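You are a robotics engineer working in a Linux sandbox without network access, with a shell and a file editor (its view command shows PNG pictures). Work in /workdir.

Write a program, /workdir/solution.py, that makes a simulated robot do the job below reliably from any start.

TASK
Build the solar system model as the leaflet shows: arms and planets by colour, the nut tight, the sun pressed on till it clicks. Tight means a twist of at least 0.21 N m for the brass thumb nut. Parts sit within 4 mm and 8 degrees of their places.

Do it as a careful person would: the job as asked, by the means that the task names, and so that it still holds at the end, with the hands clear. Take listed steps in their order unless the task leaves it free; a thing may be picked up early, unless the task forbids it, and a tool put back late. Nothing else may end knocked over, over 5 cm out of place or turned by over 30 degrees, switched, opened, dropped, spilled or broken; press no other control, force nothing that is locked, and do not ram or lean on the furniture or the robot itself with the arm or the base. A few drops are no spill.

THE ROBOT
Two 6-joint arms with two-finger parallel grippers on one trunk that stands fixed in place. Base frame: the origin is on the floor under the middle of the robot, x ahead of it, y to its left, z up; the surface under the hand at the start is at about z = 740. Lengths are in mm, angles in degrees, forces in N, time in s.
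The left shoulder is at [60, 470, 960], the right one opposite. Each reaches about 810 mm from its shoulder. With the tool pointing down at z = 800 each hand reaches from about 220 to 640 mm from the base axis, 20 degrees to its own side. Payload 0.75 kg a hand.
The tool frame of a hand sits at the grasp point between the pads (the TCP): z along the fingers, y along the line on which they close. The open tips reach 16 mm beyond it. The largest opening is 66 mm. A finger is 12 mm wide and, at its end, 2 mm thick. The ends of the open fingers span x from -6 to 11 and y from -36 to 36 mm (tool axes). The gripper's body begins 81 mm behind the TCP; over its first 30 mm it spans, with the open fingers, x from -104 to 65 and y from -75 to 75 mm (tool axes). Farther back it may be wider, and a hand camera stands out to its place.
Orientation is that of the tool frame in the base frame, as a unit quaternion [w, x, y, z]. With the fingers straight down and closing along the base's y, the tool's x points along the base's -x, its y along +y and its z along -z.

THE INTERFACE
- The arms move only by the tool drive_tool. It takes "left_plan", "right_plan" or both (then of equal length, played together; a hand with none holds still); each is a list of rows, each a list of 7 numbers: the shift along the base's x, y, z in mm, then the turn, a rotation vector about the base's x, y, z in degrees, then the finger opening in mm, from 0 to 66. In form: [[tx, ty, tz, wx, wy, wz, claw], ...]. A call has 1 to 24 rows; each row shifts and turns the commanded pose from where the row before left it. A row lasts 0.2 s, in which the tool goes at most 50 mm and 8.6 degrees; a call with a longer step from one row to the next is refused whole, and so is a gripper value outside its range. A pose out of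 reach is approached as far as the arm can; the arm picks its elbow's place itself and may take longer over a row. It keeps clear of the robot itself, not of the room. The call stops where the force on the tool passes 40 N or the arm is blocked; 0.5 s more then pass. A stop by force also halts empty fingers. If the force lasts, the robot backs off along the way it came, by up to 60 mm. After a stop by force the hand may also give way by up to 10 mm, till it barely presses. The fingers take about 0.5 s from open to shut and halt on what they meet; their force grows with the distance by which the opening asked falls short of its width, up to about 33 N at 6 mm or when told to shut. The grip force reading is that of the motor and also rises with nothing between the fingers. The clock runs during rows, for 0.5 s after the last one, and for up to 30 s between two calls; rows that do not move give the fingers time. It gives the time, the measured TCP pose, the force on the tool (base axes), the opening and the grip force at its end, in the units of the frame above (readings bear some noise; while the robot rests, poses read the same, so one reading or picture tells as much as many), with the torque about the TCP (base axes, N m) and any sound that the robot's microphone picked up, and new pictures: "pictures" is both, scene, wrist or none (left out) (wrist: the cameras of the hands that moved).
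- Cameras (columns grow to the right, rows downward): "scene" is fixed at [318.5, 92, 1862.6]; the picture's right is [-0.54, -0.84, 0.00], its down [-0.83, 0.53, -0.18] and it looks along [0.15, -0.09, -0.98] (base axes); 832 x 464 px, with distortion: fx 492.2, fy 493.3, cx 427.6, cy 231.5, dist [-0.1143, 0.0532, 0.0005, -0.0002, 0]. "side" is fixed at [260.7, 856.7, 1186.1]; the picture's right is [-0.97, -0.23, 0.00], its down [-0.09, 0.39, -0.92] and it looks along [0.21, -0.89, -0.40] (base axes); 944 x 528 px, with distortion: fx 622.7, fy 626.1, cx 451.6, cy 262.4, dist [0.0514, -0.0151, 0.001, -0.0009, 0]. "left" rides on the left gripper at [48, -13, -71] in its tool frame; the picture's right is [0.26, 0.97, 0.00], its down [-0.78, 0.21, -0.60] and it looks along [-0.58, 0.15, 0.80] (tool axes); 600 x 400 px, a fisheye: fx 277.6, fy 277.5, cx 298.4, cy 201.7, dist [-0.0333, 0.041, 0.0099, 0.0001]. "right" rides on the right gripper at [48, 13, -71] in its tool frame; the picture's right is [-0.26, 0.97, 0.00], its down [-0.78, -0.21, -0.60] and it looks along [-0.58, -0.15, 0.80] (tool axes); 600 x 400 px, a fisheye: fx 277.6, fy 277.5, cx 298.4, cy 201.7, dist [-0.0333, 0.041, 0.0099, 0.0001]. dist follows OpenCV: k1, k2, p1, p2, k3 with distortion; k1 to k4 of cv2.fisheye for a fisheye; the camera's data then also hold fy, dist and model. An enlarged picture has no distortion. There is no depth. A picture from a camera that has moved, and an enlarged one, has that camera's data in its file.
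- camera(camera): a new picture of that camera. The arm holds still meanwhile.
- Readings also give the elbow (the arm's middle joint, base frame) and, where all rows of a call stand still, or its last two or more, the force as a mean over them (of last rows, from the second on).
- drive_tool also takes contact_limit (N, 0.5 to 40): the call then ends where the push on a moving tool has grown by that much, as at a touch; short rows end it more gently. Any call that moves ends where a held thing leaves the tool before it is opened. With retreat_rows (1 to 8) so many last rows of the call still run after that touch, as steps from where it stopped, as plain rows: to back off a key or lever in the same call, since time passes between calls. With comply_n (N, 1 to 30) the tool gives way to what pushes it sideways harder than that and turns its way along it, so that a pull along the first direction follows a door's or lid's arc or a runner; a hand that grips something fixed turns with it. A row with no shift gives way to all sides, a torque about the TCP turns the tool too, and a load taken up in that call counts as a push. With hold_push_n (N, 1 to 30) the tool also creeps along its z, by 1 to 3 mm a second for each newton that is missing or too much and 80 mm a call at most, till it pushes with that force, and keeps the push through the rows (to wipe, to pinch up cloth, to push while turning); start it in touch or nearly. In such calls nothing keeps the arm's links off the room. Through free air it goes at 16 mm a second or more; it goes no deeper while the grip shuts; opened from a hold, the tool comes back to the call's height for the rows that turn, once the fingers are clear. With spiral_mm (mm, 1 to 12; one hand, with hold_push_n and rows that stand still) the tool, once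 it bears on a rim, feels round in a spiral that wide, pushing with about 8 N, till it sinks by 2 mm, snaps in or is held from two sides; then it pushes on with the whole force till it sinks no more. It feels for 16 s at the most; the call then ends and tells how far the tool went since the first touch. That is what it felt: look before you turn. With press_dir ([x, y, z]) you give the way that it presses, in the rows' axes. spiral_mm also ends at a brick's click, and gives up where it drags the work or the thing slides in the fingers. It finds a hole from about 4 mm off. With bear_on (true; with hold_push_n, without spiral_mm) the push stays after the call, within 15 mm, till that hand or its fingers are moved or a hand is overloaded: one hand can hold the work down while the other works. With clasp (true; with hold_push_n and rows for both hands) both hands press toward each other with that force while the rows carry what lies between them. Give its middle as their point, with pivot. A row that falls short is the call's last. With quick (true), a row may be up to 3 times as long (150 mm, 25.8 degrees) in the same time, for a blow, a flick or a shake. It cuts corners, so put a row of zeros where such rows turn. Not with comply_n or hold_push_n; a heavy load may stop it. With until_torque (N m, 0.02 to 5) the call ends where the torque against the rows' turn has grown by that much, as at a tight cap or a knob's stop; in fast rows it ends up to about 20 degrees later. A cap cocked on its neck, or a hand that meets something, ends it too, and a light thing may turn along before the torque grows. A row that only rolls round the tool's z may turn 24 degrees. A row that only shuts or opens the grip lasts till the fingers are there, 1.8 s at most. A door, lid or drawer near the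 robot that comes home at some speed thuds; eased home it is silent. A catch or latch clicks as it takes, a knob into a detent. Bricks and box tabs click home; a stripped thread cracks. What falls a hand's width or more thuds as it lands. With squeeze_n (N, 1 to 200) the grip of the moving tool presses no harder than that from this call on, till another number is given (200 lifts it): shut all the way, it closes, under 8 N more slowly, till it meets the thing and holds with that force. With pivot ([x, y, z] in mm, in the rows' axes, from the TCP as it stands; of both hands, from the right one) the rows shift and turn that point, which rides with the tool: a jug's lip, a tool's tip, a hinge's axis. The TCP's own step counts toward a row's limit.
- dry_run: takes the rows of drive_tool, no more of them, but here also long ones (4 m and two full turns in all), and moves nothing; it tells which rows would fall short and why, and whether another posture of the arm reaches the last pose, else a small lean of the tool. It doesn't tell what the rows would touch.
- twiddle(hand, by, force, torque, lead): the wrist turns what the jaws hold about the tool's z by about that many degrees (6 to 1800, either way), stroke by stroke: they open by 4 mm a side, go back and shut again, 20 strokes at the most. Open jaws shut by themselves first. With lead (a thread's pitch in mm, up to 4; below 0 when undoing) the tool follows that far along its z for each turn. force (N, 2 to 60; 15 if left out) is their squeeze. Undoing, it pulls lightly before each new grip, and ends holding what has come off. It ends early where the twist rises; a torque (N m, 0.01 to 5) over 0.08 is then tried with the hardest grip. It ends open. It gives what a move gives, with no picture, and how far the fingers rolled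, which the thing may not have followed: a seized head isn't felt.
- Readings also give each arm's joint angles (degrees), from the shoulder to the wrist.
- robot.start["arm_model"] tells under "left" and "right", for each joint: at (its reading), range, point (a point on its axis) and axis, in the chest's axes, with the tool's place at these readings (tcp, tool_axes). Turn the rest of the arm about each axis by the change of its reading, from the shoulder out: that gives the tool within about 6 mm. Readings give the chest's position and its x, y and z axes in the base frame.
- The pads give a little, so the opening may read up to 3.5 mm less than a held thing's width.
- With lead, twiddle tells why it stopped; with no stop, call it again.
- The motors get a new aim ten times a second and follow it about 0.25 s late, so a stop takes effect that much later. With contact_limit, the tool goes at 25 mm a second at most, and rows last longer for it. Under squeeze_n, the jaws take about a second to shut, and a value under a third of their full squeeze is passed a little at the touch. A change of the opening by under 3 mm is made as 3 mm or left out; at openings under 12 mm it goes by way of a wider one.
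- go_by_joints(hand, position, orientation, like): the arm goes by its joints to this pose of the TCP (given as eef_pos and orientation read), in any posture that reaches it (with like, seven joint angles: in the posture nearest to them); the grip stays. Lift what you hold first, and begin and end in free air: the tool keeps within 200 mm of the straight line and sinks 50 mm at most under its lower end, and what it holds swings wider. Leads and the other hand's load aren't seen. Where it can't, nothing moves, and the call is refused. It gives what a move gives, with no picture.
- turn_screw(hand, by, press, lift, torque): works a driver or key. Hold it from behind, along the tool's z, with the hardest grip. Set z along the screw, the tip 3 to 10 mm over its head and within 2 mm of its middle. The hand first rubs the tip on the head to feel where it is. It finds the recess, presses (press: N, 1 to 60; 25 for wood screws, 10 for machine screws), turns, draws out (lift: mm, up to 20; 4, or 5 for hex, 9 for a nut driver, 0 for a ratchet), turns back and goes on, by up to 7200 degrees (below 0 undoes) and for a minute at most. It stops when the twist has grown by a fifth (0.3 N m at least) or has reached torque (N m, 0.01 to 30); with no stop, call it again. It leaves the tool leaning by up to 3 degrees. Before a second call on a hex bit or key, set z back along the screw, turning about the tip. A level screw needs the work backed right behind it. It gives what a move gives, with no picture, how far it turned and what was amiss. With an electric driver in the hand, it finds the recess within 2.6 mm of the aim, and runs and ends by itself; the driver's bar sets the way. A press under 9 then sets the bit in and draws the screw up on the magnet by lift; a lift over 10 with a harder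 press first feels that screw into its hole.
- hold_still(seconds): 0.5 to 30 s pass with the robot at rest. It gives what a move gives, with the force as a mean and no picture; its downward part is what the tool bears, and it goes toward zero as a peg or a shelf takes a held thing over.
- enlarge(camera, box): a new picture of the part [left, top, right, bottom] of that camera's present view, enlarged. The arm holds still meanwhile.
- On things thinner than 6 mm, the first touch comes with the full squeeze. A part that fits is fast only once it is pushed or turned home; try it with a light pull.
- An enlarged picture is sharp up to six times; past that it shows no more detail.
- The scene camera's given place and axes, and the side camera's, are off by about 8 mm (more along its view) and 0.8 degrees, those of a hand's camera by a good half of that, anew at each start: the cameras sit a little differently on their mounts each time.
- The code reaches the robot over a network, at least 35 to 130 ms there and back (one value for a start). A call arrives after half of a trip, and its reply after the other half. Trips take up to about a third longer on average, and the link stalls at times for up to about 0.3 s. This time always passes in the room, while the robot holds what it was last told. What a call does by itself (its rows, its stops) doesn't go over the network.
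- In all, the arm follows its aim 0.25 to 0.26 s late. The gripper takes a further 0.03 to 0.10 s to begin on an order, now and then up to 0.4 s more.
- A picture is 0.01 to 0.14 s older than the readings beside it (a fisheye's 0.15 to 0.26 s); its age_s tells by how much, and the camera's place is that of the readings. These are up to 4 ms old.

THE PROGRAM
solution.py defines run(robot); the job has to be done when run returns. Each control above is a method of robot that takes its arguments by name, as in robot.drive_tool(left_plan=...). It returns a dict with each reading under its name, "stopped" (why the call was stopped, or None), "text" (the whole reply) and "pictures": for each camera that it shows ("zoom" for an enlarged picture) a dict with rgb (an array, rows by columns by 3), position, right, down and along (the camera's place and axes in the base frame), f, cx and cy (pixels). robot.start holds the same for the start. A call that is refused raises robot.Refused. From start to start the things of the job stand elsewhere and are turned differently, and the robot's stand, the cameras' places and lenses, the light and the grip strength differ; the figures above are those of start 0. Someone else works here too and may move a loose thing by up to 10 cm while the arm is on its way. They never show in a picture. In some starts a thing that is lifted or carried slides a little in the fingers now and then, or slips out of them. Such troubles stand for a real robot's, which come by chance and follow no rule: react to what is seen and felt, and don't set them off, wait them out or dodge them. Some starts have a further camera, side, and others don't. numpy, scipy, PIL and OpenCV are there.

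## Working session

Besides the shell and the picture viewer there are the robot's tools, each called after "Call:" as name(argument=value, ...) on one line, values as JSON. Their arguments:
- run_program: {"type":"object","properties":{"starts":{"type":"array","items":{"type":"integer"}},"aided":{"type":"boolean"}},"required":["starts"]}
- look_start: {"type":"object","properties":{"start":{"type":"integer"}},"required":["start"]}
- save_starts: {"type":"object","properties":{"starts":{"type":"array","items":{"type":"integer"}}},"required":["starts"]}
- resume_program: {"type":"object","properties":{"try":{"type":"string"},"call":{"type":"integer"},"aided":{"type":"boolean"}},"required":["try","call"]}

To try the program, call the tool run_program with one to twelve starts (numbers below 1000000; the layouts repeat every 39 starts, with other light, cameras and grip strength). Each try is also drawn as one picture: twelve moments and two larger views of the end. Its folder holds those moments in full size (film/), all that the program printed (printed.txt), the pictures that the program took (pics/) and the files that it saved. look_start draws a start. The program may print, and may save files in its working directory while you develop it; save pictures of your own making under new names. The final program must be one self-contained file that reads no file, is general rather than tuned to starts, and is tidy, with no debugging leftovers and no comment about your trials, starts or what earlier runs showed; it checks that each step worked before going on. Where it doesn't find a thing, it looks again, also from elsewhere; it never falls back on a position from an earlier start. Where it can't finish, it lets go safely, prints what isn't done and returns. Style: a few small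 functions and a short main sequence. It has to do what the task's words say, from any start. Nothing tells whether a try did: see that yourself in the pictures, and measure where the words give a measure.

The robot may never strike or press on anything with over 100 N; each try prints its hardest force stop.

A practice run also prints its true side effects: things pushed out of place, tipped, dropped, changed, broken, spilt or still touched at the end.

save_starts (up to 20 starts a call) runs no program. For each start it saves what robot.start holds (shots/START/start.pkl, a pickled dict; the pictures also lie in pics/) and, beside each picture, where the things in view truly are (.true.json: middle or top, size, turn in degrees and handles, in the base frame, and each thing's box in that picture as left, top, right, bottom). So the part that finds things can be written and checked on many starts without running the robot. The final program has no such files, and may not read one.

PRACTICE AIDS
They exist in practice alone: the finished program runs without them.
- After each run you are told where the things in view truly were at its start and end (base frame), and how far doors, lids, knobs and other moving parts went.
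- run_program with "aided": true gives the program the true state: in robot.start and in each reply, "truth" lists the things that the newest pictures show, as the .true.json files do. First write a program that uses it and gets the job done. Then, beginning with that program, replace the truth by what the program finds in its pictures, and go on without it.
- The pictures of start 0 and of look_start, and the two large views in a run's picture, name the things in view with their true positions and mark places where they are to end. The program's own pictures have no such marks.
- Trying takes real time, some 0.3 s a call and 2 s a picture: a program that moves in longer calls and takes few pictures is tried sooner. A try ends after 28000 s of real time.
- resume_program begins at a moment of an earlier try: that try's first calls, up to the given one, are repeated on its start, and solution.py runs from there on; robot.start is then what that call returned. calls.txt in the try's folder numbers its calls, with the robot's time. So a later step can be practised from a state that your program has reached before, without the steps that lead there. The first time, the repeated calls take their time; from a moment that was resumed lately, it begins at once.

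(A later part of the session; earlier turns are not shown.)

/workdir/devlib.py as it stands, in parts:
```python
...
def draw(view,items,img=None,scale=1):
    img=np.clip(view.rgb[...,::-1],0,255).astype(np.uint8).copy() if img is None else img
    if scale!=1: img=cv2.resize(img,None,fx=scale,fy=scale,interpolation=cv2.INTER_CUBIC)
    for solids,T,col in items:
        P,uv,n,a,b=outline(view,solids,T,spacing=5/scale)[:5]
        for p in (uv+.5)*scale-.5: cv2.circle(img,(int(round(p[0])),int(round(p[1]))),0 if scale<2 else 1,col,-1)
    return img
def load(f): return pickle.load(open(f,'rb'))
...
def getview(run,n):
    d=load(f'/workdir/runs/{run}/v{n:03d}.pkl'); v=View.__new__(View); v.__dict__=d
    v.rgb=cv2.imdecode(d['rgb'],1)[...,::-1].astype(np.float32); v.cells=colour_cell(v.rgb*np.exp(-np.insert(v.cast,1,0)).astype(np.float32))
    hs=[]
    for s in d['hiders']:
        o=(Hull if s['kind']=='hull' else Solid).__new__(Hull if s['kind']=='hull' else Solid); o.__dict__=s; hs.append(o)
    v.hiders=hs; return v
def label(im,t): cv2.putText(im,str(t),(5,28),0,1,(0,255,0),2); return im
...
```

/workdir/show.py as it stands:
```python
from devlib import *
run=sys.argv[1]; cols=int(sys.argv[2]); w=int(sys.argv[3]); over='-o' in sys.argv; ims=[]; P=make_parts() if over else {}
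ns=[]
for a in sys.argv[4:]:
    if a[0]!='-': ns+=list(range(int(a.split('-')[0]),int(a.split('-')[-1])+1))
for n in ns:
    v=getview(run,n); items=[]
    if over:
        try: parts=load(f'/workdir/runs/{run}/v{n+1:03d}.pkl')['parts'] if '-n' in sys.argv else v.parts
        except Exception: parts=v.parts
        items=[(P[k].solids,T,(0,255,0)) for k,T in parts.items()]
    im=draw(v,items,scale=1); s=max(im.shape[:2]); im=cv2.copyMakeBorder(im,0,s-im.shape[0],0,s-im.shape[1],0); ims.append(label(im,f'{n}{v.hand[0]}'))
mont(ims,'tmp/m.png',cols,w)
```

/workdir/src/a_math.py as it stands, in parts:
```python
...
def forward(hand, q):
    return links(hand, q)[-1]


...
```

Call:
run_program(starts=[1,2,5,34])

```text
start 1: the program ran to its end; ended at 1682 s after 854 calls; force stops 0; side effects: solar jupiter on the floor; solar nut is still touched; picture: runs/038_start1/film.png
truly, at the start (base frame, mm): solar system base middle [484.0, -44.0, 794.0], turned 76.0 degrees; mercury arm middle [467.0, 373.0, 758.0], turned -109.0 degrees; venus arm middle [657.0, 311.0, 758.0], turned -124.0 degrees; earth arm middle [407.0, 96.0, 746.0], turned -169.0 degrees; mars arm middle [555.0, 289.0, 757.0], turned -12.0 degrees; jupiter arm middle [563.0, 353.0, 757.0], turned 124.0 degrees; saturn arm middle [362.0, 378.0, 758.0], turned -93.0 degrees; uranus arm middle [611.0, 212.0, 771.0], turned -87.0 degrees; neptune arm middle [367.0, 223.0, 757.0], turned 2.0 degrees; mercury ball middle [357.0, -335.0, 767.0], turned -134.0 degrees; venus ball middle [546.0, -379.0, 770.0], turned 103.0 degrees; earth ball middle [600.0, -375.0, 771.0], turned 61.0 degrees; mars ball middle [343.0, -259.0, 769.0], turned 155.0 degrees; jupiter ball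 middle [352.0, -397.0, 781.0], turned 167.0 degrees; saturn ball middle [434.0, -221.0, 766.0], turned 27.0 degrees; uranus ball middle [499.0, -398.0, 774.0], turned 169.0 degrees
truly, at the end (base frame, mm): solar system base middle [374.0, -4.0, 794.0], turned 72.0 degrees; mercury arm middle [378.0, -56.0, 784.0], turned -86.0 degrees; venus arm middle [419.0, -43.0, 783.0], turned -41.0 degrees; earth arm middle [439.0, 1.0, 783.0], turned 5.0 degrees; mars arm middle [421.0, 50.0, 783.0], turned 49.0 degrees; jupiter arm middle [368.0, 74.0, 782.0], turned 94.0 degrees; saturn arm middle [308.0, 52.0, 782.0], turned 139.0 degrees; uranus arm middle [279.0, -12.0, 781.0], turned -176.0 degrees; neptune arm middle [307.0, -83.0, 781.0], turned -130.0 degrees; mercury ball middle [363.0, -307.0, 759.0], turned -156.0 degrees; venus ball middle [546.0, -374.0, 770.0], turned 102.0 degrees; earth ball middle [600.0, -371.0, 771.0], turned 60.0 degrees; mars ball middle [344.0, -252.0, 769.0], turned 154.0 degrees; jupiter ball middle [704.0, -217.0, 55.0], turned -138.0 degrees; saturn ball middle [434.0, -221.0, 766.0], turned 27.0 degrees; uranus ball middle [498.0, -392.0, 774.0], turned 168.0 degrees
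HOPELESS dev time

start 2: the program ran to its end; ended at 1187 s after 449 calls; force stops 0; side effects: none; picture: runs/038_start2/film.png
truly, at the start (base frame, mm): solar system base middle [485.0, -114.0, 794.0], turned 1.0 degrees; mercury arm middle [527.0, 328.0, 757.0], turned -40.0 degrees; venus arm middle [698.0, 306.0, 757.0], turned 118.0 degrees; earth arm middle [405.0, 183.0, 757.0], turned 24.0 degrees; mars arm middle [590.0, 169.0, 771.0], turned -90.0 degrees; jupiter arm middle [590.0, 309.0, 771.0], turned -90.0 degrees; saturn arm middle [449.0, 262.0, 757.0], turned -172.0 degrees; uranus arm middle [701.0, 201.0, 758.0], turned 138.0 degrees; neptune arm middle [420.0, 147.0, 757.0], turned 33.0 degrees; mercury ball middle [658.0, -385.0, 767.0], turned 176.0 degrees; venus ball middle [481.0, -402.0, 770.0], turned 117.0 degrees; earth ball middle [615.0, -454.0, 771.0], turned 148.0 degrees; mars ball middle [386.0, -238.0, 758.0], turned -136.0 degrees; jupiter ball middle [420.0, -440.0, 781.0], turned 110.0 degrees; saturn ball middle [549.0, -347.0, 777.0], turned 64.0 degrees; uranus ball middle [515.0, -484.0, 774.0], turned 154.0 degrees
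truly, at the end (base frame, mm): solar system base middle [414.0, -39.0, 794.0], turned 58.0 degrees; mercury arm middle [527.0, 328.0, 757.0], turned -40.0 degrees; venus arm middle [698.0, 306.0, 757.0], turned 118.0 degrees; earth arm middle [405.0, 183.0, 757.0], turned 24.0 degrees; mars arm middle [590.0, 169.0, 771.0], turned -90.0 degrees; jupiter arm middle [590.0, 309.0, 771.0], turned -90.0 degrees; saturn arm middle [449.0, 262.0, 757.0], turned -172.0 degrees; uranus arm middle [701.0, 201.0, 758.0], turned 138.0 degrees; neptune arm middle [420.0, 147.0, 757.0], turned 33.0 degrees; mercury ball middle [658.0, -385.0, 767.0], turned 176.0 degrees; venus ball middle [481.0, -402.0, 770.0], turned 117.0 degrees; earth ball middle [615.0, -454.0, 771.0], turned 148.0 degrees; mars ball middle [386.0, -238.0, 758.0], turned -136.0 degrees; jupiter ball middle [420.0, -440.0, 781.0], turned 110.0 degrees; saturn ball middle [549.0, -347.0, 777.0], turned 64.0 degrees; uranus ball middle [515.0, -484.0, 774.0], turned 154.0 degrees
HOPELESS dev limit

start 5: the program ran to its end; ended at 1784 s after 893 calls; force stops 0; side effects: none; picture: runs/038_start5/film.png
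truly, at the start (base frame, mm): solar system base middle [532.0, 4.0, 794.0], turned -52.0 degrees; mercury arm middle [468.0, 459.0, 757.0], turned -74.0 degrees; venus arm middle [569.0, 402.0, 757.0], turned 137.0 degrees; earth arm middle [372.0, 265.0, 771.0], turned -90.0 degrees; mars arm middle [507.0, 330.0, 757.0], turned -67.0 degrees; jupiter arm middle [532.0, 476.0, 757.0], turned -86.0 degrees; saturn arm middle [317.0, 452.0, 756.0], turned 41.0 degrees; uranus arm middle [636.0, 250.0, 757.0], turned 80.0 degrees; neptune arm middle [449.0, 303.0, 771.0], turned -90.0 degrees; mercury ball middle [490.0, -284.0, 767.0], turned 160.0 degrees; venus ball middle [498.0, -236.0, 770.0], turned 8.0 degrees; earth ball middle [559.0, -235.0, 771.0], turned 173.0 degrees; mars ball middle [453.0, -190.0, 769.0], turned 45.0 degrees; jupiter ball middle [368.0, -288.0, 781.0], turned 110.0 degrees; saturn ball middle [352.0, -68.0, 766.0], turned 84.0 degrees; uranus ball middle [591.0, -291.0, 774.0], turned -170.0 degrees
truly, at the end (base frame, mm): solar system base middle [381.0, -44.0, 794.0], turned -27.0 degrees; mercury arm middle [329.0, -40.0, 784.0], turned 176.0 degrees; venus arm middle [337.0, -82.0, 783.0], turned -139.0 degrees; earth arm middle [376.0, -109.0, 783.0], turned -94.0 degrees; mars arm middle [428.0, -98.0, 783.0], turned -49.0 degrees; jupiter arm middle [460.0, -50.0, 782.0], turned -4.0 degrees; saturn arm middle [447.0, 13.0, 782.0], turned 41.0 degrees; uranus arm middle [389.0, 51.0, 781.0], turned 86.0 degrees; neptune arm middle [314.0, 35.0, 781.0], turned 131.0 degrees; mercury ball middle [490.0, -284.0, 767.0], turned 160.0 degrees; venus ball middle [498.0, -236.0, 770.0], turned 8.0 degrees; earth ball middle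 [559.0, -235.0, 771.0], turned 173.0 degrees; mars ball middle [453.0, -190.0, 769.0], turned 45.0 degrees; jupiter ball middle [368.0, -288.0, 781.0], turned 110.0 degrees; saturn ball middle [527.0, 154.0, 758.0], turned -128.0 degrees; uranus ball middle [591.0, -291.0, 774.0], turned -170.0 degrees
HOPELESS dev time

start 34: the program ran to its end; ended at 1679 s after 856 calls; force stops 2, the hardest at 42 N; side effects: none; picture: runs/038_start34/film.png
truly, at the start (base frame, mm): solar system base middle [372.0, 1.0, 794.0], turned -63.0 degrees; mercury arm middle [429.0, 423.0, 757.0], turned -141.0 degrees; venus arm middle [512.0, 420.0, 757.0], turned 57.0 degrees; earth arm middle [298.0, 296.0, 757.0], turned -44.0 degrees; mars arm middle [528.0, 219.0, 757.0], turned 114.0 degrees; jupiter arm middle [489.0, 369.0, 771.0], turned -86.0 degrees; saturn arm middle [310.0, 394.0, 758.0], turned -109.0 degrees; uranus arm middle [598.0, 254.0, 757.0], turned 161.0 degrees; neptune arm middle [420.0, 254.0, 771.0], turned -86.0 degrees; mercury ball middle [438.0, -363.0, 767.0], turned -72.0 degrees; venus ball middle [565.0, -329.0, 770.0], turned 15.0 degrees; earth ball middle [410.0, -284.0, 771.0], turned 8.0 degrees; mars ball middle [293.0, -218.0, 769.0], turned -5.0 degrees; jupiter ball middle [311.0, -333.0, 781.0], turned 108.0 degrees; saturn ball middle [505.0, -221.0, 777.0], turned -26.0 degrees; uranus ball middle [389.0, -381.0, 774.0], turned 96.0 degrees
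truly, at the end (base frame, mm): solar system base middle [322.0, -35.0, 794.0], turned -34.0 degrees; mercury arm middle [270.0, -26.0, 784.0], turned 169.0 degrees; venus arm middle [273.0, -68.0, 783.0], turned -146.0 degrees; earth arm middle [309.0, -99.0, 783.0], turned -101.0 degrees; mars arm middle [362.0, -95.0, 783.0], turned -56.0 degrees; jupiter arm middle [399.0, -50.0, 782.0], turned -11.0 degrees; saturn arm middle [394.0, 13.0, 781.0], turned 34.0 degrees; uranus arm middle [340.0, 58.0, 781.0], turned 79.0 degrees; neptune arm middle [264.0, 50.0, 780.0], turned 124.0 degrees; mercury ball middle [438.0, -363.0, 767.0], turned -72.0 degrees; venus ball middle [565.0, -329.0, 770.0], turned 15.0 degrees; earth ball middle [410.0, -284.0, 771.0], turned 8.0 degrees; mars ball middle [293.0, -218.0, 769.0], turned -5.0 degrees; jupiter ball middle [311.0, -333.0, 781.0], turned 108.0 degrees; saturn ball middle [505.0, -221.0, 777.0], turned -26.0 degrees; uranus ball middle [389.0, -381.0, 774.0], turned 96.0 degrees
HOPELESS dev time
```

```bash
cd /workdir; sed -n '9,17p;170,178p' tmp/mon.txt; for s in 1 2 5 34; do echo "--- $s"; grep -E "STATE|TROUBLE|cpu|HOPELESS" runs/038_start$s/log.txt | sed -E 's/^\[([0-9]+) c([0-9]+) t([0-9]+)\]/\1\/\3/; s/STATE //' | grep -v picked | tr '\n' ';' | cut -c1-1500; echo; done
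```

```text
== 03:19:29 332 0.10 0.11 0.04 2/127 7796
 0.2 13700 process_api     /process_api --firecracker-init --addr 0.0.0.0:2024 --max-ws-buffer-size 32768 --block-local-
 0.2     0 kdamond.0       [kdamond.0]
 0.0     0 kworker/1:2-eve [kworker/1:2-events]
 0.0     0 khugepaged      [khugepaged]
 0.0     0 kworker/0:2-vir [kworker/0:2-virtio_vsock]
 0.0     0 rcu_preempt     [rcu_preempt]
== 03:20:29 833 0.28 0.16 0.06 1/146 7842
 0.2 17392 process_api     /process_api --firecracker-init --addr 0.0.0.0:2024 --max-ws-buffer-size 32768 --block-local-
 0.2     0 kdamond.0       [kdamond.0]
== 03:40:29 1200 0.61 0.58 0.43 3/148 8051
--- 1
244/198 survey;653/518 located;1024/811 mars_arm;1216/940 earth_arm;1322/1020 venus_arm;1445/1110 mercury_arm;1603/1214 neptune_arm;1827/1332 uranus_arm;1963/1412 saturn_arm;2142/1516 jupiter_arm;2347/1621 clamp_disc;2442/1682 HOPELESS dev time;2442/1682 cpu 206.23 rss 377;

--- 2
270/228 survey;728/589 located;800/646 TROUBLE a place is out of the right hand's reach;836/677 TROUBLE a place is out of the right hand's reach;1005/820 TROUBLE no hand can bring the mars arm to its place;1087/873 TROUBLE no hand can bring the mars arm to its place;1198/933 TROUBLE no hand can bring the mars arm to its place;1344/992 TROUBLE no hand can bring the mars arm to its place;1572/1066 TROUBLE no hand can bring the mars arm to its place;1862/1122 TROUBLE no hand can bring the mars arm to its place;('TROUBLE', Trouble('no hand can bring the mars arm to its place'));2240/1187 HOPELESS dev limit;2240/1187 cpu 1008.08 rss 2154;

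--- 5
239/199 survey;897/717 located;1353/1083 mars_arm;1432/1148 earth_arm;1590/1259 venus_arm;1784/1378 mercury_arm;1887/1448 neptune_arm;2052/1553 uranus_arm;2202/1646 saturn_arm;2423/1784 HOPELESS dev time;2423/1784 cpu 211.22 rss 418;

--- 34
246/205 survey;733/580 located;761/605 TROUBLE the base slipped out of the right hand;938/738 mars_arm;1086/841 earth_arm;1269/975 venus_arm;1442/1101 mercury_arm;1555/1181 neptune_arm;1717/1282 uranus_arm;1838/1361 saturn_arm;2053/1486 jupiter_arm;2262/1593 clamp_disc;2401/1679 HOPELESS dev time;2401/1679 cpu 222.66 rss 377;
```

```bash
cd /workdir && pkill -f "bash ./mon"; N=400 W=170 ./lg 038_start1 "calibrate|support|\] stem|hover|entry|pushed|measure|\] gap|close in" | head -150
```

```text
runs/038_start1
9 base from above 0.63 (([497.5, -76.1, 740 ]), -82.37079111282459)
101 misfits [0.8 1.2 1 1.9 0.8 1.4 1.3 1 1.6 1.1 0.9 0.7]
193 misfits [0.7 0.8 0.8 1.4 1.2 0.8 0.6 1.7 0.9 0.8 1.1 1 ]
198 base from above 0.64 (([497.5, -76.1, 740 ]), -82.39754709623467)
198 picked out neptune arm 0.78 0.78 [379.7 192.1 770.3] 85
198 picked out neptune 0.74 0.74 [501.6 -331.5 773.3] 0
198 picked out uranus 0.73 0.73 [512.3 -435.6 776.9] 0
198 picked out earth 0.66 0.66 [616 -415 771.3] 1
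198 picked out sun 0.66 0.66 [665.4 -265 768.4] 46
198 picked out uranus arm 0.66 0.66 [627.3 178.7 767.6] 4
198 picked out nut 0.61 0.61 [425.9 -458.3 782.6] 1
198 picked out ring 0.61 0.61 [528.7 -505.5 756.5] 3
198 picked out jupiter arm 0.57 0.57 [577.8 319.8 760.5] 90
198 picked out earth arm 0.56 0.56 [420.2 65.6 751.8] 102
198 picked out clamp disc 0.55 0.55 [629.9 -509 751.9] 0
198 picked out mars 0.54 0.54 [353 -285.4 785 ] 1
198 picked out saturn arm 0.52 0.52 [379.8 346.2 755.3] 162
198 picked out venus arm 0.48 0.48 [671 275.4 765.4] 16
198 picked out mars arm 0.47 0.47 [555.6 254.2 796.8] 94
198 picked out venus 0.46 0.46 [552.1 -402.8 794.6] 47
198 picked out saturn 0.46 0.46 [445.8 -251.5 777.3] 5
198 picked out jupiter 0.43 0.43 [365.6 -439.8 772.5] 2
198 picked out mercury arm 0.36 0.36 [482.9 339.3 760.4] 3
198 picked out mercury 0.27 0.27 [365.6 -355.3 792.4] 28
198 STATE survey
218 locate clamp disc 2 0.48 [629.2 -503.6 749.7] 0 5.87
227 locate ring 2 0.51 [525 -495.8 765 ] 0 13.43
236 locate nut 2 0.20 [431.8 -470.8 759.6] 0 26.79
244 locate nut 3 0.23 [431.5 -470.9 759.7] 0 0.34
253 locate nut 4 0.42 [431.5 -470.7 759.4] 0 0.26
263 locate jupiter 2 0.34 [364 -427.1 788.5] 0 20.51
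270 locate jupiter 3 0.36 [363.9 -427.3 788.2] 0 0.41
281 locate uranus 2 0.52 [510.7 -430.3 782.6] 0 7.91
294 locate earth 2 0.33 [611.2 -407.3 778.5] 0 11.54
301 locate earth 3 0.32 [611.7 -407.5 778.8] 0 0.59
310 locate venus 2 0.33 [558.2 -411.3 779 ] 0 18.82
319 locate venus 3 0.34 [557.6 -410.8 778.5] 0 0.91
329 locate mercury 2 0.26 [370 -365.2 774.5] 0 20.92
337 locate mercury 3 0.23 [369.8 -365.4 774.7] 0 0.35
344 locate mercury 4 0.22 [369.6 -365.7 775.2] 0 0.60
356 locate neptune 2 0.52 [498.9 -326.3 782.4] 0 10.85
365 locate mars 2 0.32 [355.8 -288.8 777.1] 0 9.01
370 locate mars 3 0.29 [355.2 -288.9 777 ] 0 0.56
381 locate sun 2 0.60 [664.9 -263 767.1] 58 2.47
388 locate sun 3 0.61 [664.9 -262.8 767.1] 58 0.16
399 locate saturn 2 0.29 [447.1 -251.9 774.7] 0 2.92
410 locate saturn 3 0.28 [446.7 -252 774.6] 0 0.41
416 locate saturn 4 0.28 [446.1 -252.3 774.4] 0 0.77
430 locate earth arm 2 0.45 [421.9 65.1 745.4] 90 6.71
444 locate uranus arm 2 0.62 [626 178.2 770.2] 0 2.99
454 locate neptune arm 2 0.53 [383.1 190.3 756.2] 89 14.59
463 locate mars arm 2 0.20 [571.5 252.4 758.4] 54 41.66
469 locate mars arm 3 0.28 [571.6 254 755.5] 89 3.25
483 locate venus arm 2 0.46 [673.2 276.8 757.2] 4 8.60
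496 locate jupiter arm 2 0.57 [580.2 319.4 755.3] 90 5.72
507 locate mercury arm 2 0.48 [484.4 339.1 757.1] 5 3.63
518 locate saturn arm 2 0.42 [379.6 345.6 756.7] 1 1.53
518 STATE located
518 site [387 -30 740.] 15 3.96 {'earth arm': -18, 'saturn': 37}
529 locate earth arm 2 0.47 [422.3 65 745.2] 90 0.44
546 last look 0.49 0.94 [0.3 0.1 0.1 -0.5 -0.1 0 ]
550 close in [0.7 -0.8 0.7 -0.2 0.2 -0.1]
578 locate earth arm 2 0.58 [637.8 428.3 743.3] 90 1.56
578 drag [-110.5 46.1 0 0 0 97.4]
605 dragged [-8.3 9.3 -4.3 0.7 -5.6 0.8]
613 locate base 0.69 [6 -3.9 0 0 0 -105 ]
613 drag [-13.7 12.2 0 0 0 105.6]
632 dragged [-4.2 11.3 -1 1.6 -5.2 1.4]
640 locate base 0.71 [6.4 -1 0 0 0 -101.5]
640 drag [-10.7 12.2 0 0 0 102.8]
660 dragged [0 7.8 -1.9 1.5 -5.8 0.4]
669 locate base 0.74 [7.1 -1.4 0 0 0 -101.1]
669 drag [-6.5 7.7 0 0 0 101.3]
684 dragged [1.3 8.8 -1.5 1.6 -5.8 0.6]
694 locate base 0.75 [7.2 -1.8 0 0 0 -98.2]
704 locate mars arm 2 0.26 [571.5 254.1 755.6] 90 0.18
713 locate mars arm 3 0.26 [571.3 254.1 755.3] 89 0.32
723 locate mars arm 4 0.24 [571.4 254.1 755.7] 89 0.37
723 PLAN mars arm 1009 7.85 (left c2.2 p[44 0 5.] w10.0 lean4 o20.0) (right c2.8 p[5 0 5.] w12 lean12 o22)
745 last look 0.27 0.90 [0.3 0.5 -0.4 1.3 -0.3 -0.1]
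747 close in [-1.6 1.4 -1.1 0.1 0.7 -0.1]
755 STATE mars_arm_picked
755 ONWARD (right c2.8 p[5 0 5.] w12 lean12 o22)
767 handover look 0.46 [-0.1 -0.2 0.6 0.6 0.4 0.2]
772 close in [-1.5 0.1 -0.9 -0.3 0.6 0 ]
780 ONWARD (right c1.4 p[5 0 5.] w12 lean12 o22)
811 CHECK mars arm 0.55 [0.9 0.6 1.1 -2.8 2.5 -0.1]
811 STATE mars_arm
811 drag [0.5 1.6 0 0 0 0 ]
824 locate earth arm 2 0.61 [637.6 427.7 743.9] 88 0.92
824 PLAN earth arm 955 7.25 (left c1.6 p[51 0 5.] w10.0 lean3 o28.0) (right c2.8 p[8 0 5.] w12 lean13 o22)
843 last look 0.62 0.94 [-0.2 0.5 0.4 0.6 -0.3 -0.2]
848 close in [3.3 0.4 2 -0.3 -0.4 0.2]
857 STATE earth_arm_picked
857 ONWARD (right c2.8 p[8 0 5.] w12 lean13 o22)
874 handover look 0.64 [-0.3 0.8 0.8 1.2 0.1 -0.3]
879 close in [-1.7 1.9 0.8 0 0.1 0.1]
887 ONWARD (right c1.6 p[8 0 5.] w12 lean13 o22)
940 CHECK earth arm 0.62 [0.4 0.3 0.5 -1.1 3.6 0 ]
940 STATE earth_arm
940 drag [-0.9 0.7 0 0 0 0.4]
953 locate venus arm 2 0.54 [673.5 276.7 757 ] 4 0.38
953 PLAN venus arm 471 6.78 (left c3.3 p[3 0 5.] w12 lean12 o30) (left c4.0 p[3 0 5.] w12 lean4 o18)
973 last look 0.53 0.78 [0.2 -0.3 0 0.1 0.2 -0.1]
975 close in [1 1 0.5 -0.1 -0.2 0 ]
984 STATE venus_arm_picked
984 ONWARD (left c3.2 p[3 0 5.] w12 lean4 o18)
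1020 CHECK venus arm 0.56 [0.8 0.1 0.9 1.9 3.3 -0.1]
1020 STATE venus_arm
1020 drag [0.9 0.1 0 0 0 0 ]
1032 locate mercury arm 2 0.43 [484.3 339.3 756.7] 5 0.38
1032 PLAN mercury arm 448 3.42 (left c1.1 p[23 0 5.] w12 lean10 o30) (left c2.8 p[23 0 5.] w12 lean15 o22)
1052 last look 0.41 0.75 [0 0.5 0.4 0 0 0 ]
1055 close in [0.5 0.9 1.1 0.1 -0.2 0.2]
1061 STATE mercury_arm_picked
1061 ONWARD (left c2.5 p[23 0 5.] w12 lean15 o22)
1110 CHECK mercury arm 0.54 [0 -0.1 1.6 3.7 1.4 -0.2]
1110 STATE mercury_arm
1110 drag [1.2 -4.1 0 0 0 -0.1]
1123 locate neptune arm 2 0.57 [383.4 190.4 756.1] 89 0.35
1123 PLAN neptune arm 476 6.06 (left c1.1 p[97 0 5.] w10.0 lean7 o28.0) (right c2.1 p[22 0 5.] w12 lean0 o22)
1140 last look 0.57 0.95 [-0.1 0.1 0.1 -0.1 0 0 ]
1143 close in [1.6 -0.5 1.1 -0.1 0.1 0.2]
1150 STATE neptune_arm_picked
1150 ONWARD (right c2.1 p[22 0 5.] w12 lean0 o22)
1166 handover look 0.60 [-1.4 1.4 0.3 0.5 0.6 -0.1]
1171 close in [-1 0.8 0.5 0.2 -0.4 0.2]
1180 ONWARD (right c1.7 p[22 0 5.] w12 lean0 o22)
1214 CHECK neptune arm 0.67 [-0.2 -0.1 0.7 2.1 -3.1 -0.1]
1214 STATE neptune_arm
1214 drag [1.5 -2.1 0 0 0 0.4]
1226 locate uranus arm 2 0.64 [626.2 178 770.2] 0 0.25
1226 PLAN uranus arm 516 3.50 (left c1.6 p[11 0 5.] w12 lean5 o30) (left c2.4 p[11 0 5.] w12 lean5 o22)
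1243 last look 0.63 0.98 [0 0 0.1 0 0.1 0 ]
1247 close in [0.3 -0.1 0.4 0.1 0.2 0.2]
1253 STATE uranus_arm_picked
1253 ONWARD (left c1.7 p[11 0 5.] w12 lean5 o22)
1324 REPLY drive_tool None the left tool went since the first touch: [-1.9, 2.8, -0.1]
1332 CHECK uranus arm 0.77 [-0.2 0.4 1 -4 -4.2 0.2]
1332 STATE uranus_arm
1332 drag [4 -4.6 0 0 0 2.9]
1345 locate saturn arm 2 0.42 [379.4 345.3 756.7] 2 0.39
1345 PLAN saturn arm 508 2.59 (left c1.2 p[9 0 5.] w12 lean4 o30) (left c1.9 p[9 0 5.] w12 lean1 o22)
1361 last look 0.42 0.72 [-0.1 -0.1 0.1 0 -0.3 0 ]
1364 close in [2.2 -1.2 2 -0.2 -0.3 -0.1]
1372 STATE saturn_arm_picked
1372 ONWARD (left c1.2 p[9 0 5.] w12 lean1 o22)
1412 CHECK saturn arm 0.32 [-0.3 0.2 0.8 -1.5 -3.3 0.1]
1412 STATE saturn_arm
```

View /workdir/runs/038_start1/film.png

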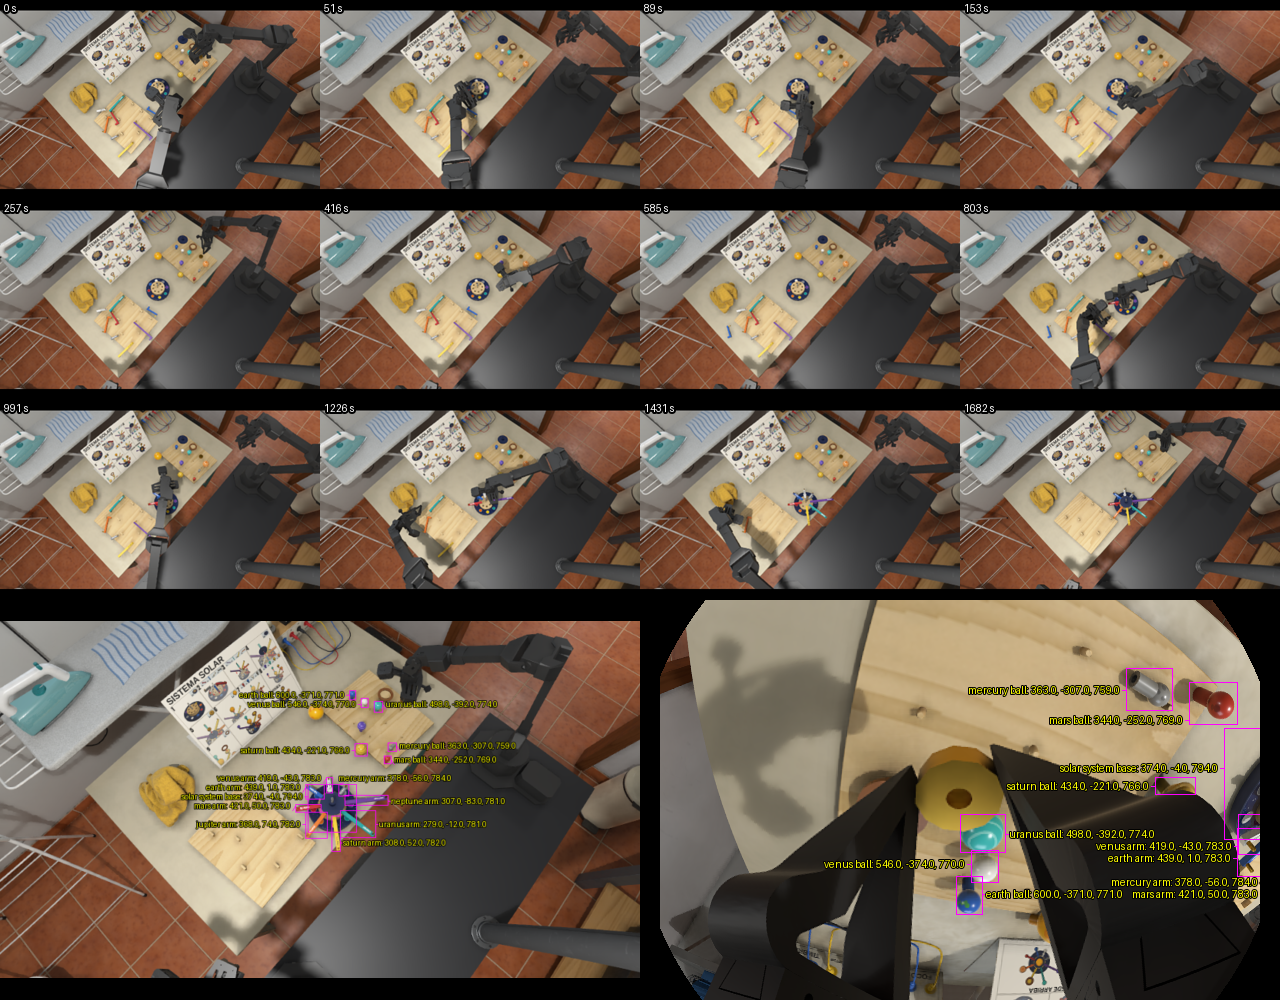

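```bash
cd /workdir && sed -n '/STATE jupiter_arm$/,$p' runs/038_start1/log.txt | grep -v "support\|hover\|entry\|pushed" | sed -E 's/^\[[0-9]+ c([0-9]+) t([0-9]+)\]/\2/; s/ +/ /g' | cut -c1-170 | tr '\n' ';' | sed 's/;[0-9]* pic/ pic/g' | tr ';' '\n'; grep -h heard runs/038_start*/log.txt | cut -c1-200
```

```text
1516 STATE jupiter_arm pic 181 scene
1528 look over mars arm 0.79
1528 look over earth arm 0.87
1528 look over venus arm 0.79
1528 look over mercury arm 0.71
1528 look over neptune arm 0.82
1528 look over uranus arm 0.86
1528 look over saturn arm 0.85
1528 look over jupiter arm 0.76 pic 182 right pic 183 right
1541 locate clamp disc 2 0.44 [ 628.9 -502.8 749.3] 0 1.00
1541 PLAN clamp disc 677 1.20 (right c0.7 p[ 0. 0. 14.] w22 lean10 o40) (right c0.6 p[ 0. 0. 14.] w22 lean10 o32) pic 184 right
1567 last look 0.46 0.92 [-0.7 -0.2 0.7 -0.1 0.1 0. ]
1572 close in [-1.9 2.5 -0.2 -0.1 0.7 0. ]
1576 gap 20.70 22 [-0.1 -0.9 -1.3 -1.3 -0.1 -0.2]
1580 STATE clamp_disc_picked
1580 ONWARD (right c0.5 p[ 0. 0. 14.] w22 lean10 o32) pic 185 right pic 186 left
1599 measure 0.40 [ 0.6 0.6 2. 0.1 -0.9 0. ] [-1.2 -0.4 74.8] 2 pic 187 right pic 188 left
1614 measure 0.35 [-0.6 -0.9 0.2 -1.5 1.7 0. ] [1. 0.8 0.3] 2 pic 189 left pic 190 right
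1621 CHECK clamp disc 0.43 [ 0. -0.3 1.1 0.3 0.3 0. ]
1621 STATE clamp_disc pic 191 right pic 192 right
1632 locate nut 2 0.23 [ 431.9 -470.4 759.3] 0 0.59 pic 193 right
1638 locate nut 3 0.23 [ 431.7 -470.4 759.4] 0 0.27 pic 194 right
1644 locate nut 4 0.22 [ 431.8 -470.9 759.6] 0 0.50
1644 PLAN nut 700 1.50 (right c0.6 p[0. 0. 9.] w29.4 lean0 o47.4) (right c0.9 p[0. 0. 9.] w29.4 lean0 o39.4) pic 195 right
1671 last look 0.33 0.64 [-0.2 -0. -0.2 -0.1 0.1 -0. ]
1674 close in [1.3 3. 1. 0.1 0.1 0.3]
1679 REPLY drive_tool None heard: thud, thud, thud, thud
1679 gap 28.30 29.40 [ 0.5 -6.5 -1.8 -0.1 0.8 -2.1]
1680 REPLY drive_tool None heard: thud, thud
1682 HOPELESS dev time
1682 cpu 206.23 rss 377
[2436 c852 t1679] REPLY drive_tool None heard: thud, thud, thud, thud
[2438 c853 t1680] REPLY drive_tool None heard: thud, thud
```

```bash
cd /workdir && tail -12 runs/038_start1/calls.txt | cut -c1-150; cat > t28.py <<'E'
from devlib import *
run,a,z=sys.argv[1],float(sys.argv[2]),float(sys.argv[3])
f=open(f'runs/{run}/swings.pkl','rb'); S=[]
while True:
    try: S.append(pickle.load(f))
    except EOFError: break
np.set_printoptions(precision=1)
for n,q0,s0,st,q1,mm,rest,c,t in S:
    if a<t<z: print(n,c,round(t),len(st),'q0',q0,'want',st[-1]-q0,'miss',q1-st[-1],'tcp',forward(n,q1)[:3,3].round())
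E
./py t28.py 038_start1 1644 1683; ./py show.py 038_start1 4 400 191 193-195
```

```text
843 1668.6 s drive_tool
844 1670.0 s drive_tool
845 1671.4 s drive_tool
846 1671.4 s enlarge
847 1672.6 s drive_tool
848 1674.0 s drive_tool
849 1674.9 s drive_tool
850 1675.9 s drive_tool
851 1676.9 s drive_tool
852 1678.8 s drive_tool
853 1680.1 s drive_tool
854 1682.1 s drive_tool
right 839 1644 3 q0 [-34.9  18.  120.5  43.3  80.7 -33.5] want [ 46.9  12.4 -37.1 -37.8  -9.2 150.5] miss [ 0.4  0.6  0.1 -0.2  1.  -0.5] tcp [ 501. -355.  864.]
left 841 1661 3 q0 [ 28.7  32.   88.7  53.4  81.4 -48.2] want [-46.3 -71.   34.4 -49.5  14.4  50.9] miss [ 1.1 -0.1 -1.4 -0.3  0.8 -0.1] tcp [ 215.  503. 1070.]
right 842 1667 3 q0 [ 12.3  31.   83.2   5.2  72.6 116.5] want [  -6.7  -19.4   31.2   -7.1  -19.  -142.9] miss [-0.4  1.1 -2.   0.9  3.1 -0.8] tcp [ 422. -440.  867.]
right 843 1669 3 q0 [  5.2  12.7 112.4  -1.   56.7 -27.2] want [  0.7   7.6   4.7  -1.3 -13.8   1.1] miss [ 0.1  0.3  0.1 -0.1 -0.3  0.2] tcp [ 421. -438.  798.]
right 844 1670 1 q0 [  6.   20.6 117.2  -2.4  42.6 -25.9] want [-0.1 -0.3  0.   0.   0.   0. ] miss [-0.5 -0.6  0.   0.3  0.3 -0.5] tcp [ 422. -441.  804.]
right 845 1671 1 q0 [  5.4  19.7 117.2  -2.1  42.9 -26.4] want [0.3 0.5 0.  0.  0.  0. ] miss [-0.2 -0.2  0.  -0.1  0.2  0. ] tcp [ 421. -441.  802.]
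right 847 1673 1 q0 [  5.5  20.  117.2  -2.2  43.1 -26.4] want [ 0.3  2.9  0.1 -0.3 -2.9  0.5] miss [ 0.1 -0.3  0.1 -0.3  0.2  0. ] tcp [ 421. -439.  785.]
right 848 1674 1 q0 [  5.9  22.6 117.4  -2.8  40.4 -25.9] want [-0.1  2.1  0.2  0.4 -2.4 -0.1] miss [-0.3 -0.   0.4 -0.3 -0.5  0.1] tcp [ 420. -441.  769.]
right 849 1675 1 q0 [  5.5  24.7 118.   -2.7  37.5 -25.9] want [ 0.5  0.   0.   0.  -0.4  0.2] miss [-0.5  0.   0.1  0.   0.   0.8] tcp [ 421. -441.  769.]
right 850 1676 1 q0 [  5.5  24.7 118.1  -2.7  37.1 -24.9] want [ 0.5 -0.2  0.   0.   0.  -0.7] miss [-0.5  0.2  0.1  0.   0.   0.3] tcp [ 420. -441.  769.]
right 851 1677 1 q0 [  5.5  24.7 118.2  -2.7  37.1 -25.3] want [ 0.5 -0.2  0.   0.   0.  -0.4] miss [-0.3  0.   0.   0.2  0.1 -1. ] tcp [ 420. -439.  770.]
right 853 1680 1 q0 [  6.9  24.2 118.3  -2.4  37.1 -27. ] want [ 0.  -3.3 -0.3 -0.   3.6  0. ] miss [0.  0.  0.2 0.  0.1 0.1] tcp [ 418. -432.  793.]
right 854 1682 3 q0 [  6.9  20.9 118.2  -2.4  40.8 -26.9] want [ 0.1 -9.1 -3.3 -0.1 12.1 -0. ] miss [-0.1  0.6 -0.7  0.2  0.5 -0.3] tcp [ 422. -433.  862.]
```

View /workdir/tmp/m.png

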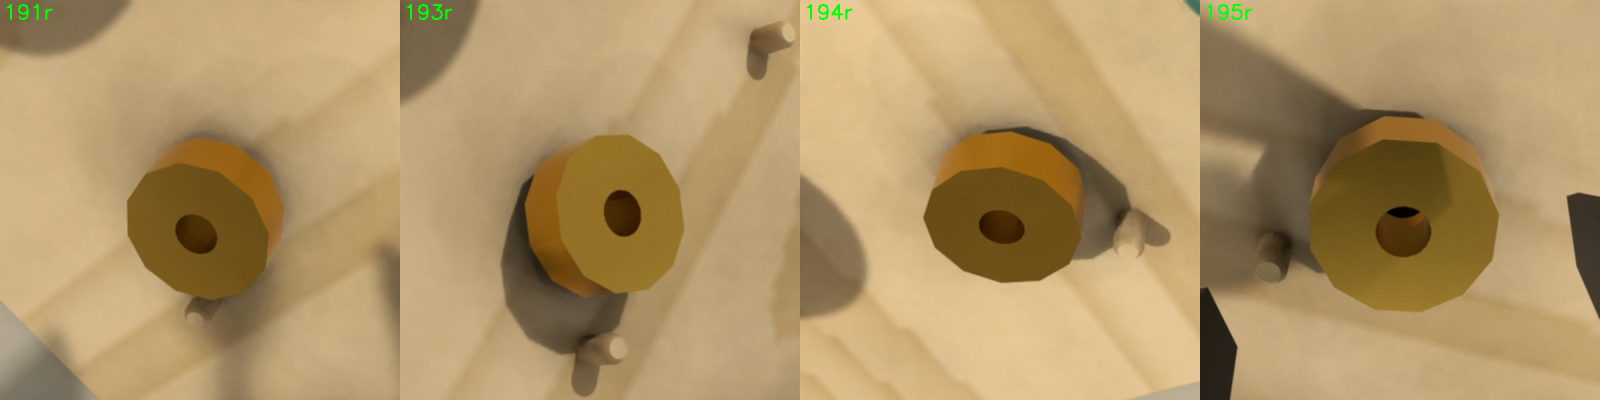

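```bash
cd /workdir && cat > t31.py <<'E'
from devlib import *
ims=[]
for r in sys.argv[2:]:
    import re
    n=[int(m.group(1)) for m in re.finditer(r'pic (\d+) scene',open(f'runs/{r}/log.txt').read())][int(sys.argv[1])]
    ims.append(label(draw(getview(r,n),[]),r[4:]))
cv2.imwrite('tmp/m.png',np.vstack(ims))
E
./py t31.py -1 038_start1 038_start2 038_start34
```

```text
(no output)
```

View /workdir/tmp/m.png

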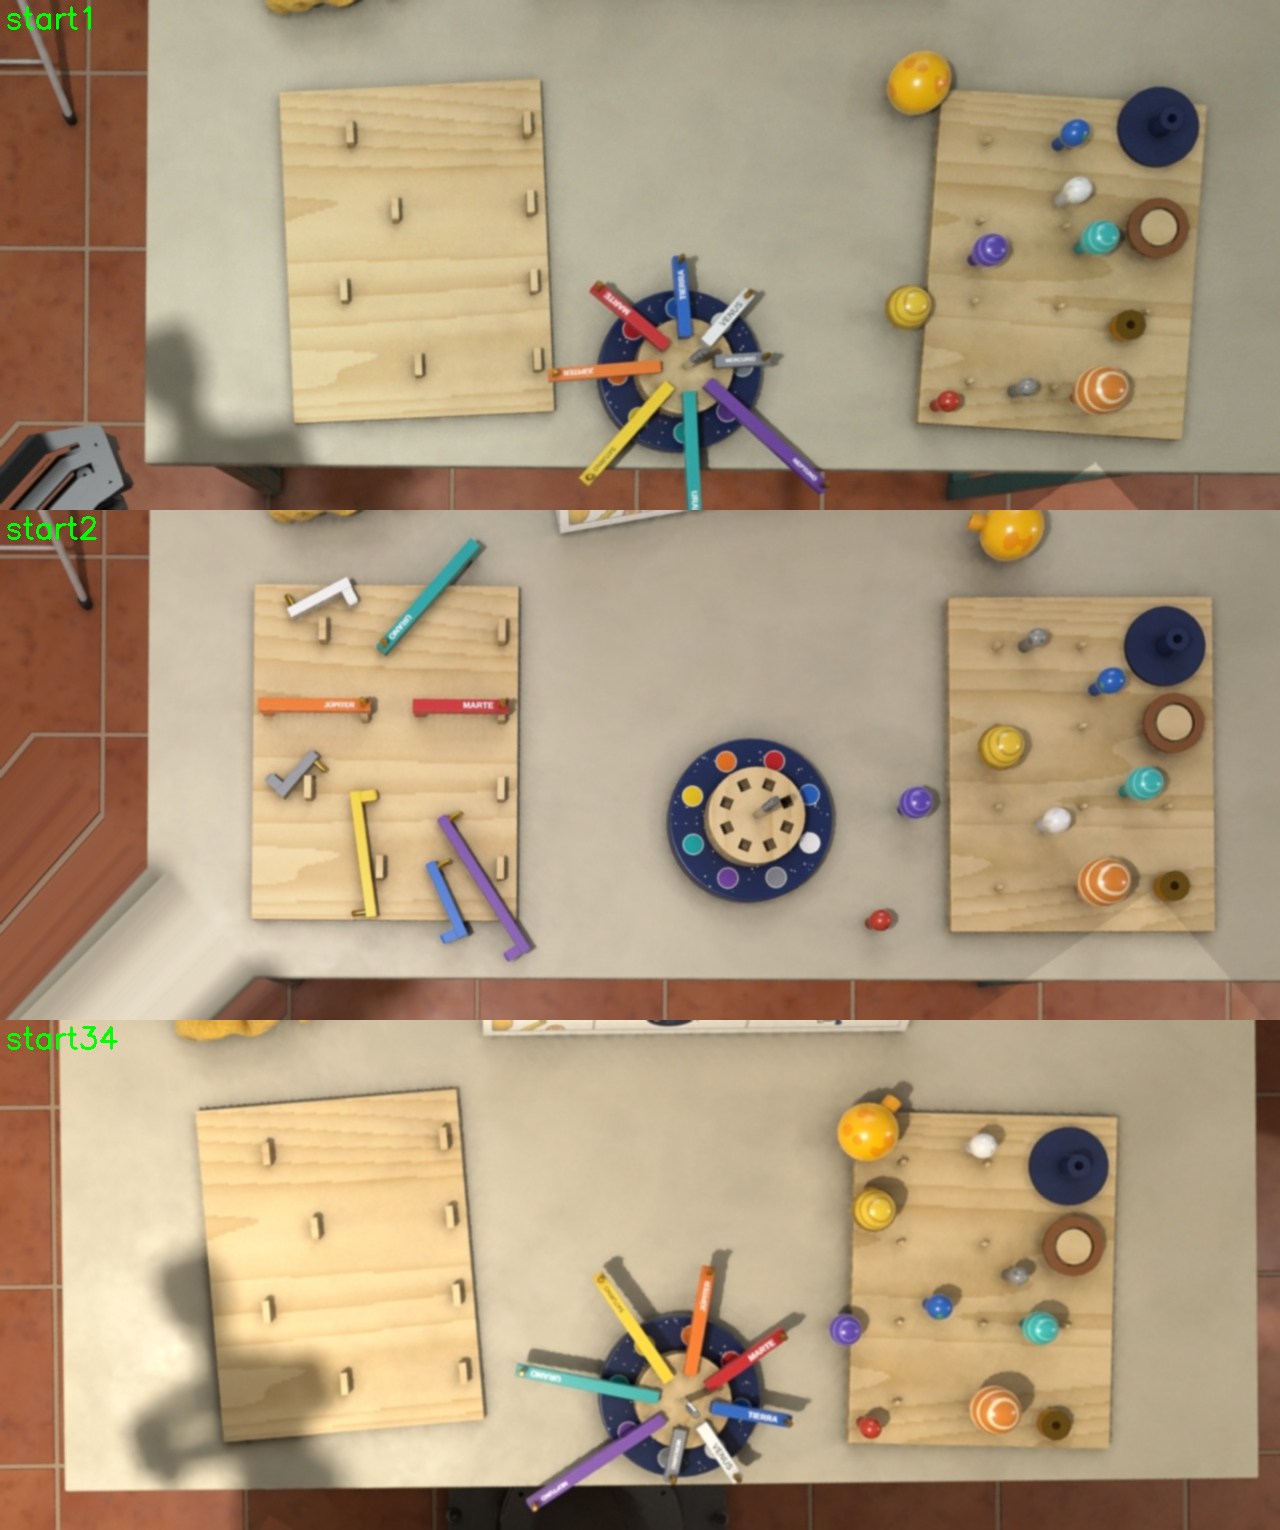

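```bash
cd /workdir && X="calibrate|support|\] stem|hover|entry|pushed|measure|\] gap|picked|look over"; N=400 W=190 ./lg 038_start2 "$X|locate [a-km-z]|close in" | sed -n '/located/,$p' | head -30; echo; N=400 W=230 ./lg 038_start34 "$X|locate [ac-z]|close in|last look|ONWARD|handover|PLAN|CHECK" | sed -n '/located/,$p' | head -50; echo;  N=400 W=190 ./lg 038_start5 "$X|close in|last look|ONWARD|handover|PLAN|CHECK" | sed -n '/located/,/mars_arm/p'
```

```text
589 STATE located
589 site [411 -30 740.] 15 4.23 {'mars': 28, 'neptune arm': 41}
589 drag [-62.7 76.2 0 0 0 171.7]
614 dragged [-16.5 27.7 0 4.2 -4.6 2.6]
624 drag [-20.1 22.7 0 0 0 156.8]
643 dragged [-6.9 12.7 -3.4 4 -5.9 1.4]
646 TROUBLE a place is out of the right hand's reach
655 drag [-12.3 9.2 0 0 0 148 ]
674 dragged [0.2 7.4 -3.7 3.6 -6.4 1 ]
677 TROUBLE a place is out of the right hand's reach
686 drag [-8.1 4.5 0 0 0 137.4]
705 dragged [1.8 8.5 -2.3 3 -6.3 1.2]
715 drag [-4.8 3.8 0 0 0 134.3]
733 dragged [7.3 6.3 -3.7 2.9 -7.1 0.9]
742 drag [-1.2 3 0 0 0 129.8]
759 dragged [12 4.3 -3.1 2.7 -6.7 0.3]
768 drag [4.5 4.3 0 0 0 113.5]
788 dragged [14.3 0.1 -3 1.6 -7 -0.3]
820 TROUBLE no hand can bring the mars arm to its place
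873 TROUBLE no hand can bring the mars arm to its place
933 TROUBLE no hand can bring the mars arm to its place
992 TROUBLE no hand can bring the mars arm to its place
1066 TROUBLE no hand can bring the mars arm to its place
1122 TROUBLE no hand can bring the mars arm to its place
('TROUBLE', Trouble('no hand can bring the mars arm to its place'))
1187 HOPELESS dev limit
1187 cpu 1008.08 rss 2154

580 STATE located
580 site [329 -40 740.] 165 1.28 {'neptune': 40}
580 drag [-51 -40.6 0 0 0 24.7]
605 TROUBLE the base slipped out of the right hand
612 locate base 0.74 [15.7 12.3 -11 -1.4 0.1 -9.2]
612 drag [-40.2 -35 0 0 0 19.5]
626 dragged [-0.9 -0.5 0.1 -0.5 -0.9 0 ]
634 locate base 0.73 [0.7 2.9 0 0 0 4.2]
634 drag [-1.7 -3.8 0 0 0 -4.1]
738 CHECK mars arm 0.34 [0.3 -0.5 1.2 2.9 2.3 0.1]
738 STATE mars_arm
738 drag [-1.6 -3.3 0 0 0 -4 ]
841 CHECK earth arm 0.63 [0.5 -0.6 0.7 3.4 -1.9 0.1]
841 STATE earth_arm
841 drag [-1.5 -3.2 0 0 0 -3.9]
975 CHECK venus arm 0.59 [-0.1 -0.4 0.6 1.8 -3.1 0.1]
975 STATE venus_arm
975 drag [-1.6 -3.5 0 0 0 -3.9]
1101 CHECK mercury arm 0.44 [-0.5 -0.4 1 1 -3.2 -0.2]
1101 STATE mercury_arm
1101 drag [-2.2 -3 0 0 0 -4.4]
1181 CHECK neptune arm 0.15 [0.2 0.4 -0.2 -1.7 0.2 0 ]
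1181 STATE neptune_arm
1181 drag [-0.1 -2.9 0 0 0 -4.3]
1282 CHECK uranus arm 0.72 [0.3 0.5 0.7 -3.4 0.6 0.4]
1282 STATE uranus_arm
1282 drag [-1.4 -3 0 0 0 -4.1]
1361 CHECK saturn arm 0.46 [-0.2 1.2 0.9 -2.8 2.2 -0.5]
1361 STATE saturn_arm
1361 drag [-1.4 -3 0 0 0 -4.4]
1486 CHECK jupiter arm 0.64 [0.3 0.1 0.7 -0.9 3.7 0.2]
1486 STATE jupiter_arm
1593 CHECK clamp disc 0.43 [0.2 -0.3 1.2 0.5 0.1 0 ]
1593 STATE clamp_disc
1679 CHECK nut 0.45 [-0.1 -0.1 7.2 -0.1 0 0 ]
1679 HOPELESS dev time
1679 cpu 222.66 rss 377

717 STATE located
717 site [367 -40 740.] 165 4.98 {'mars': 43, 'saturn': -94, 'neptune': -17}
731 locate saturn 2 0.28 [347.3 -68.1 774.3] 5 1.08
736 locate saturn 3 0.32 [347.3 -67.8 774.7] 0 0.53
790 locate saturn 2 0.22 [518.1 158.5 761.4] 62 2.96
796 locate saturn 3 0.25 [518.6 158.4 761.2] 61 0.52
801 locate saturn 4 0.33 [518.6 158.2 760.6] 61 0.68
816 locate neptune 2 0.57 [365.6 -150.8 771.2] 0 0.84
861 locate neptune 2 0.73 [478.5 -498.6 770.6] 0 1.49
861 drag [-160.5 -42.5 0 0 0 14.7]
885 dragged [-25.4 -14.2 -2.7 -1.8 1.9 -3.2]
896 locate base 0.69 [-2 0.5 0 0 0 23.7]
896 drag [-24.2 -13.9 0 0 0 -26.6]
916 dragged [-13.7 5.1 -0.3 1.1 1.9 0.7]
925 locate base 0.74 [-1.4 2.5 0 0 0 13.1]
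925 drag [-12.3 2.8 0 0 0 -12.4]
940 dragged [-12.9 4.9 -0.3 0.3 1.4 0.9]
949 locate base 0.74 [-1.7 0.4 0 0 0 12.4]
949 drag [-11.3 4.5 0 0 0 -11.4]
960 locate mars arm 2 0.30 [502.8 327.7 755 ] 88 0.20
965 locate mars arm 3 0.29 [502.8 327.8 755.1] 89 0.19
1083 CHECK mars arm 0.48 [1.1 0 1.4 4.2 0.4 -0.2]
1083 STATE mars_arm
```

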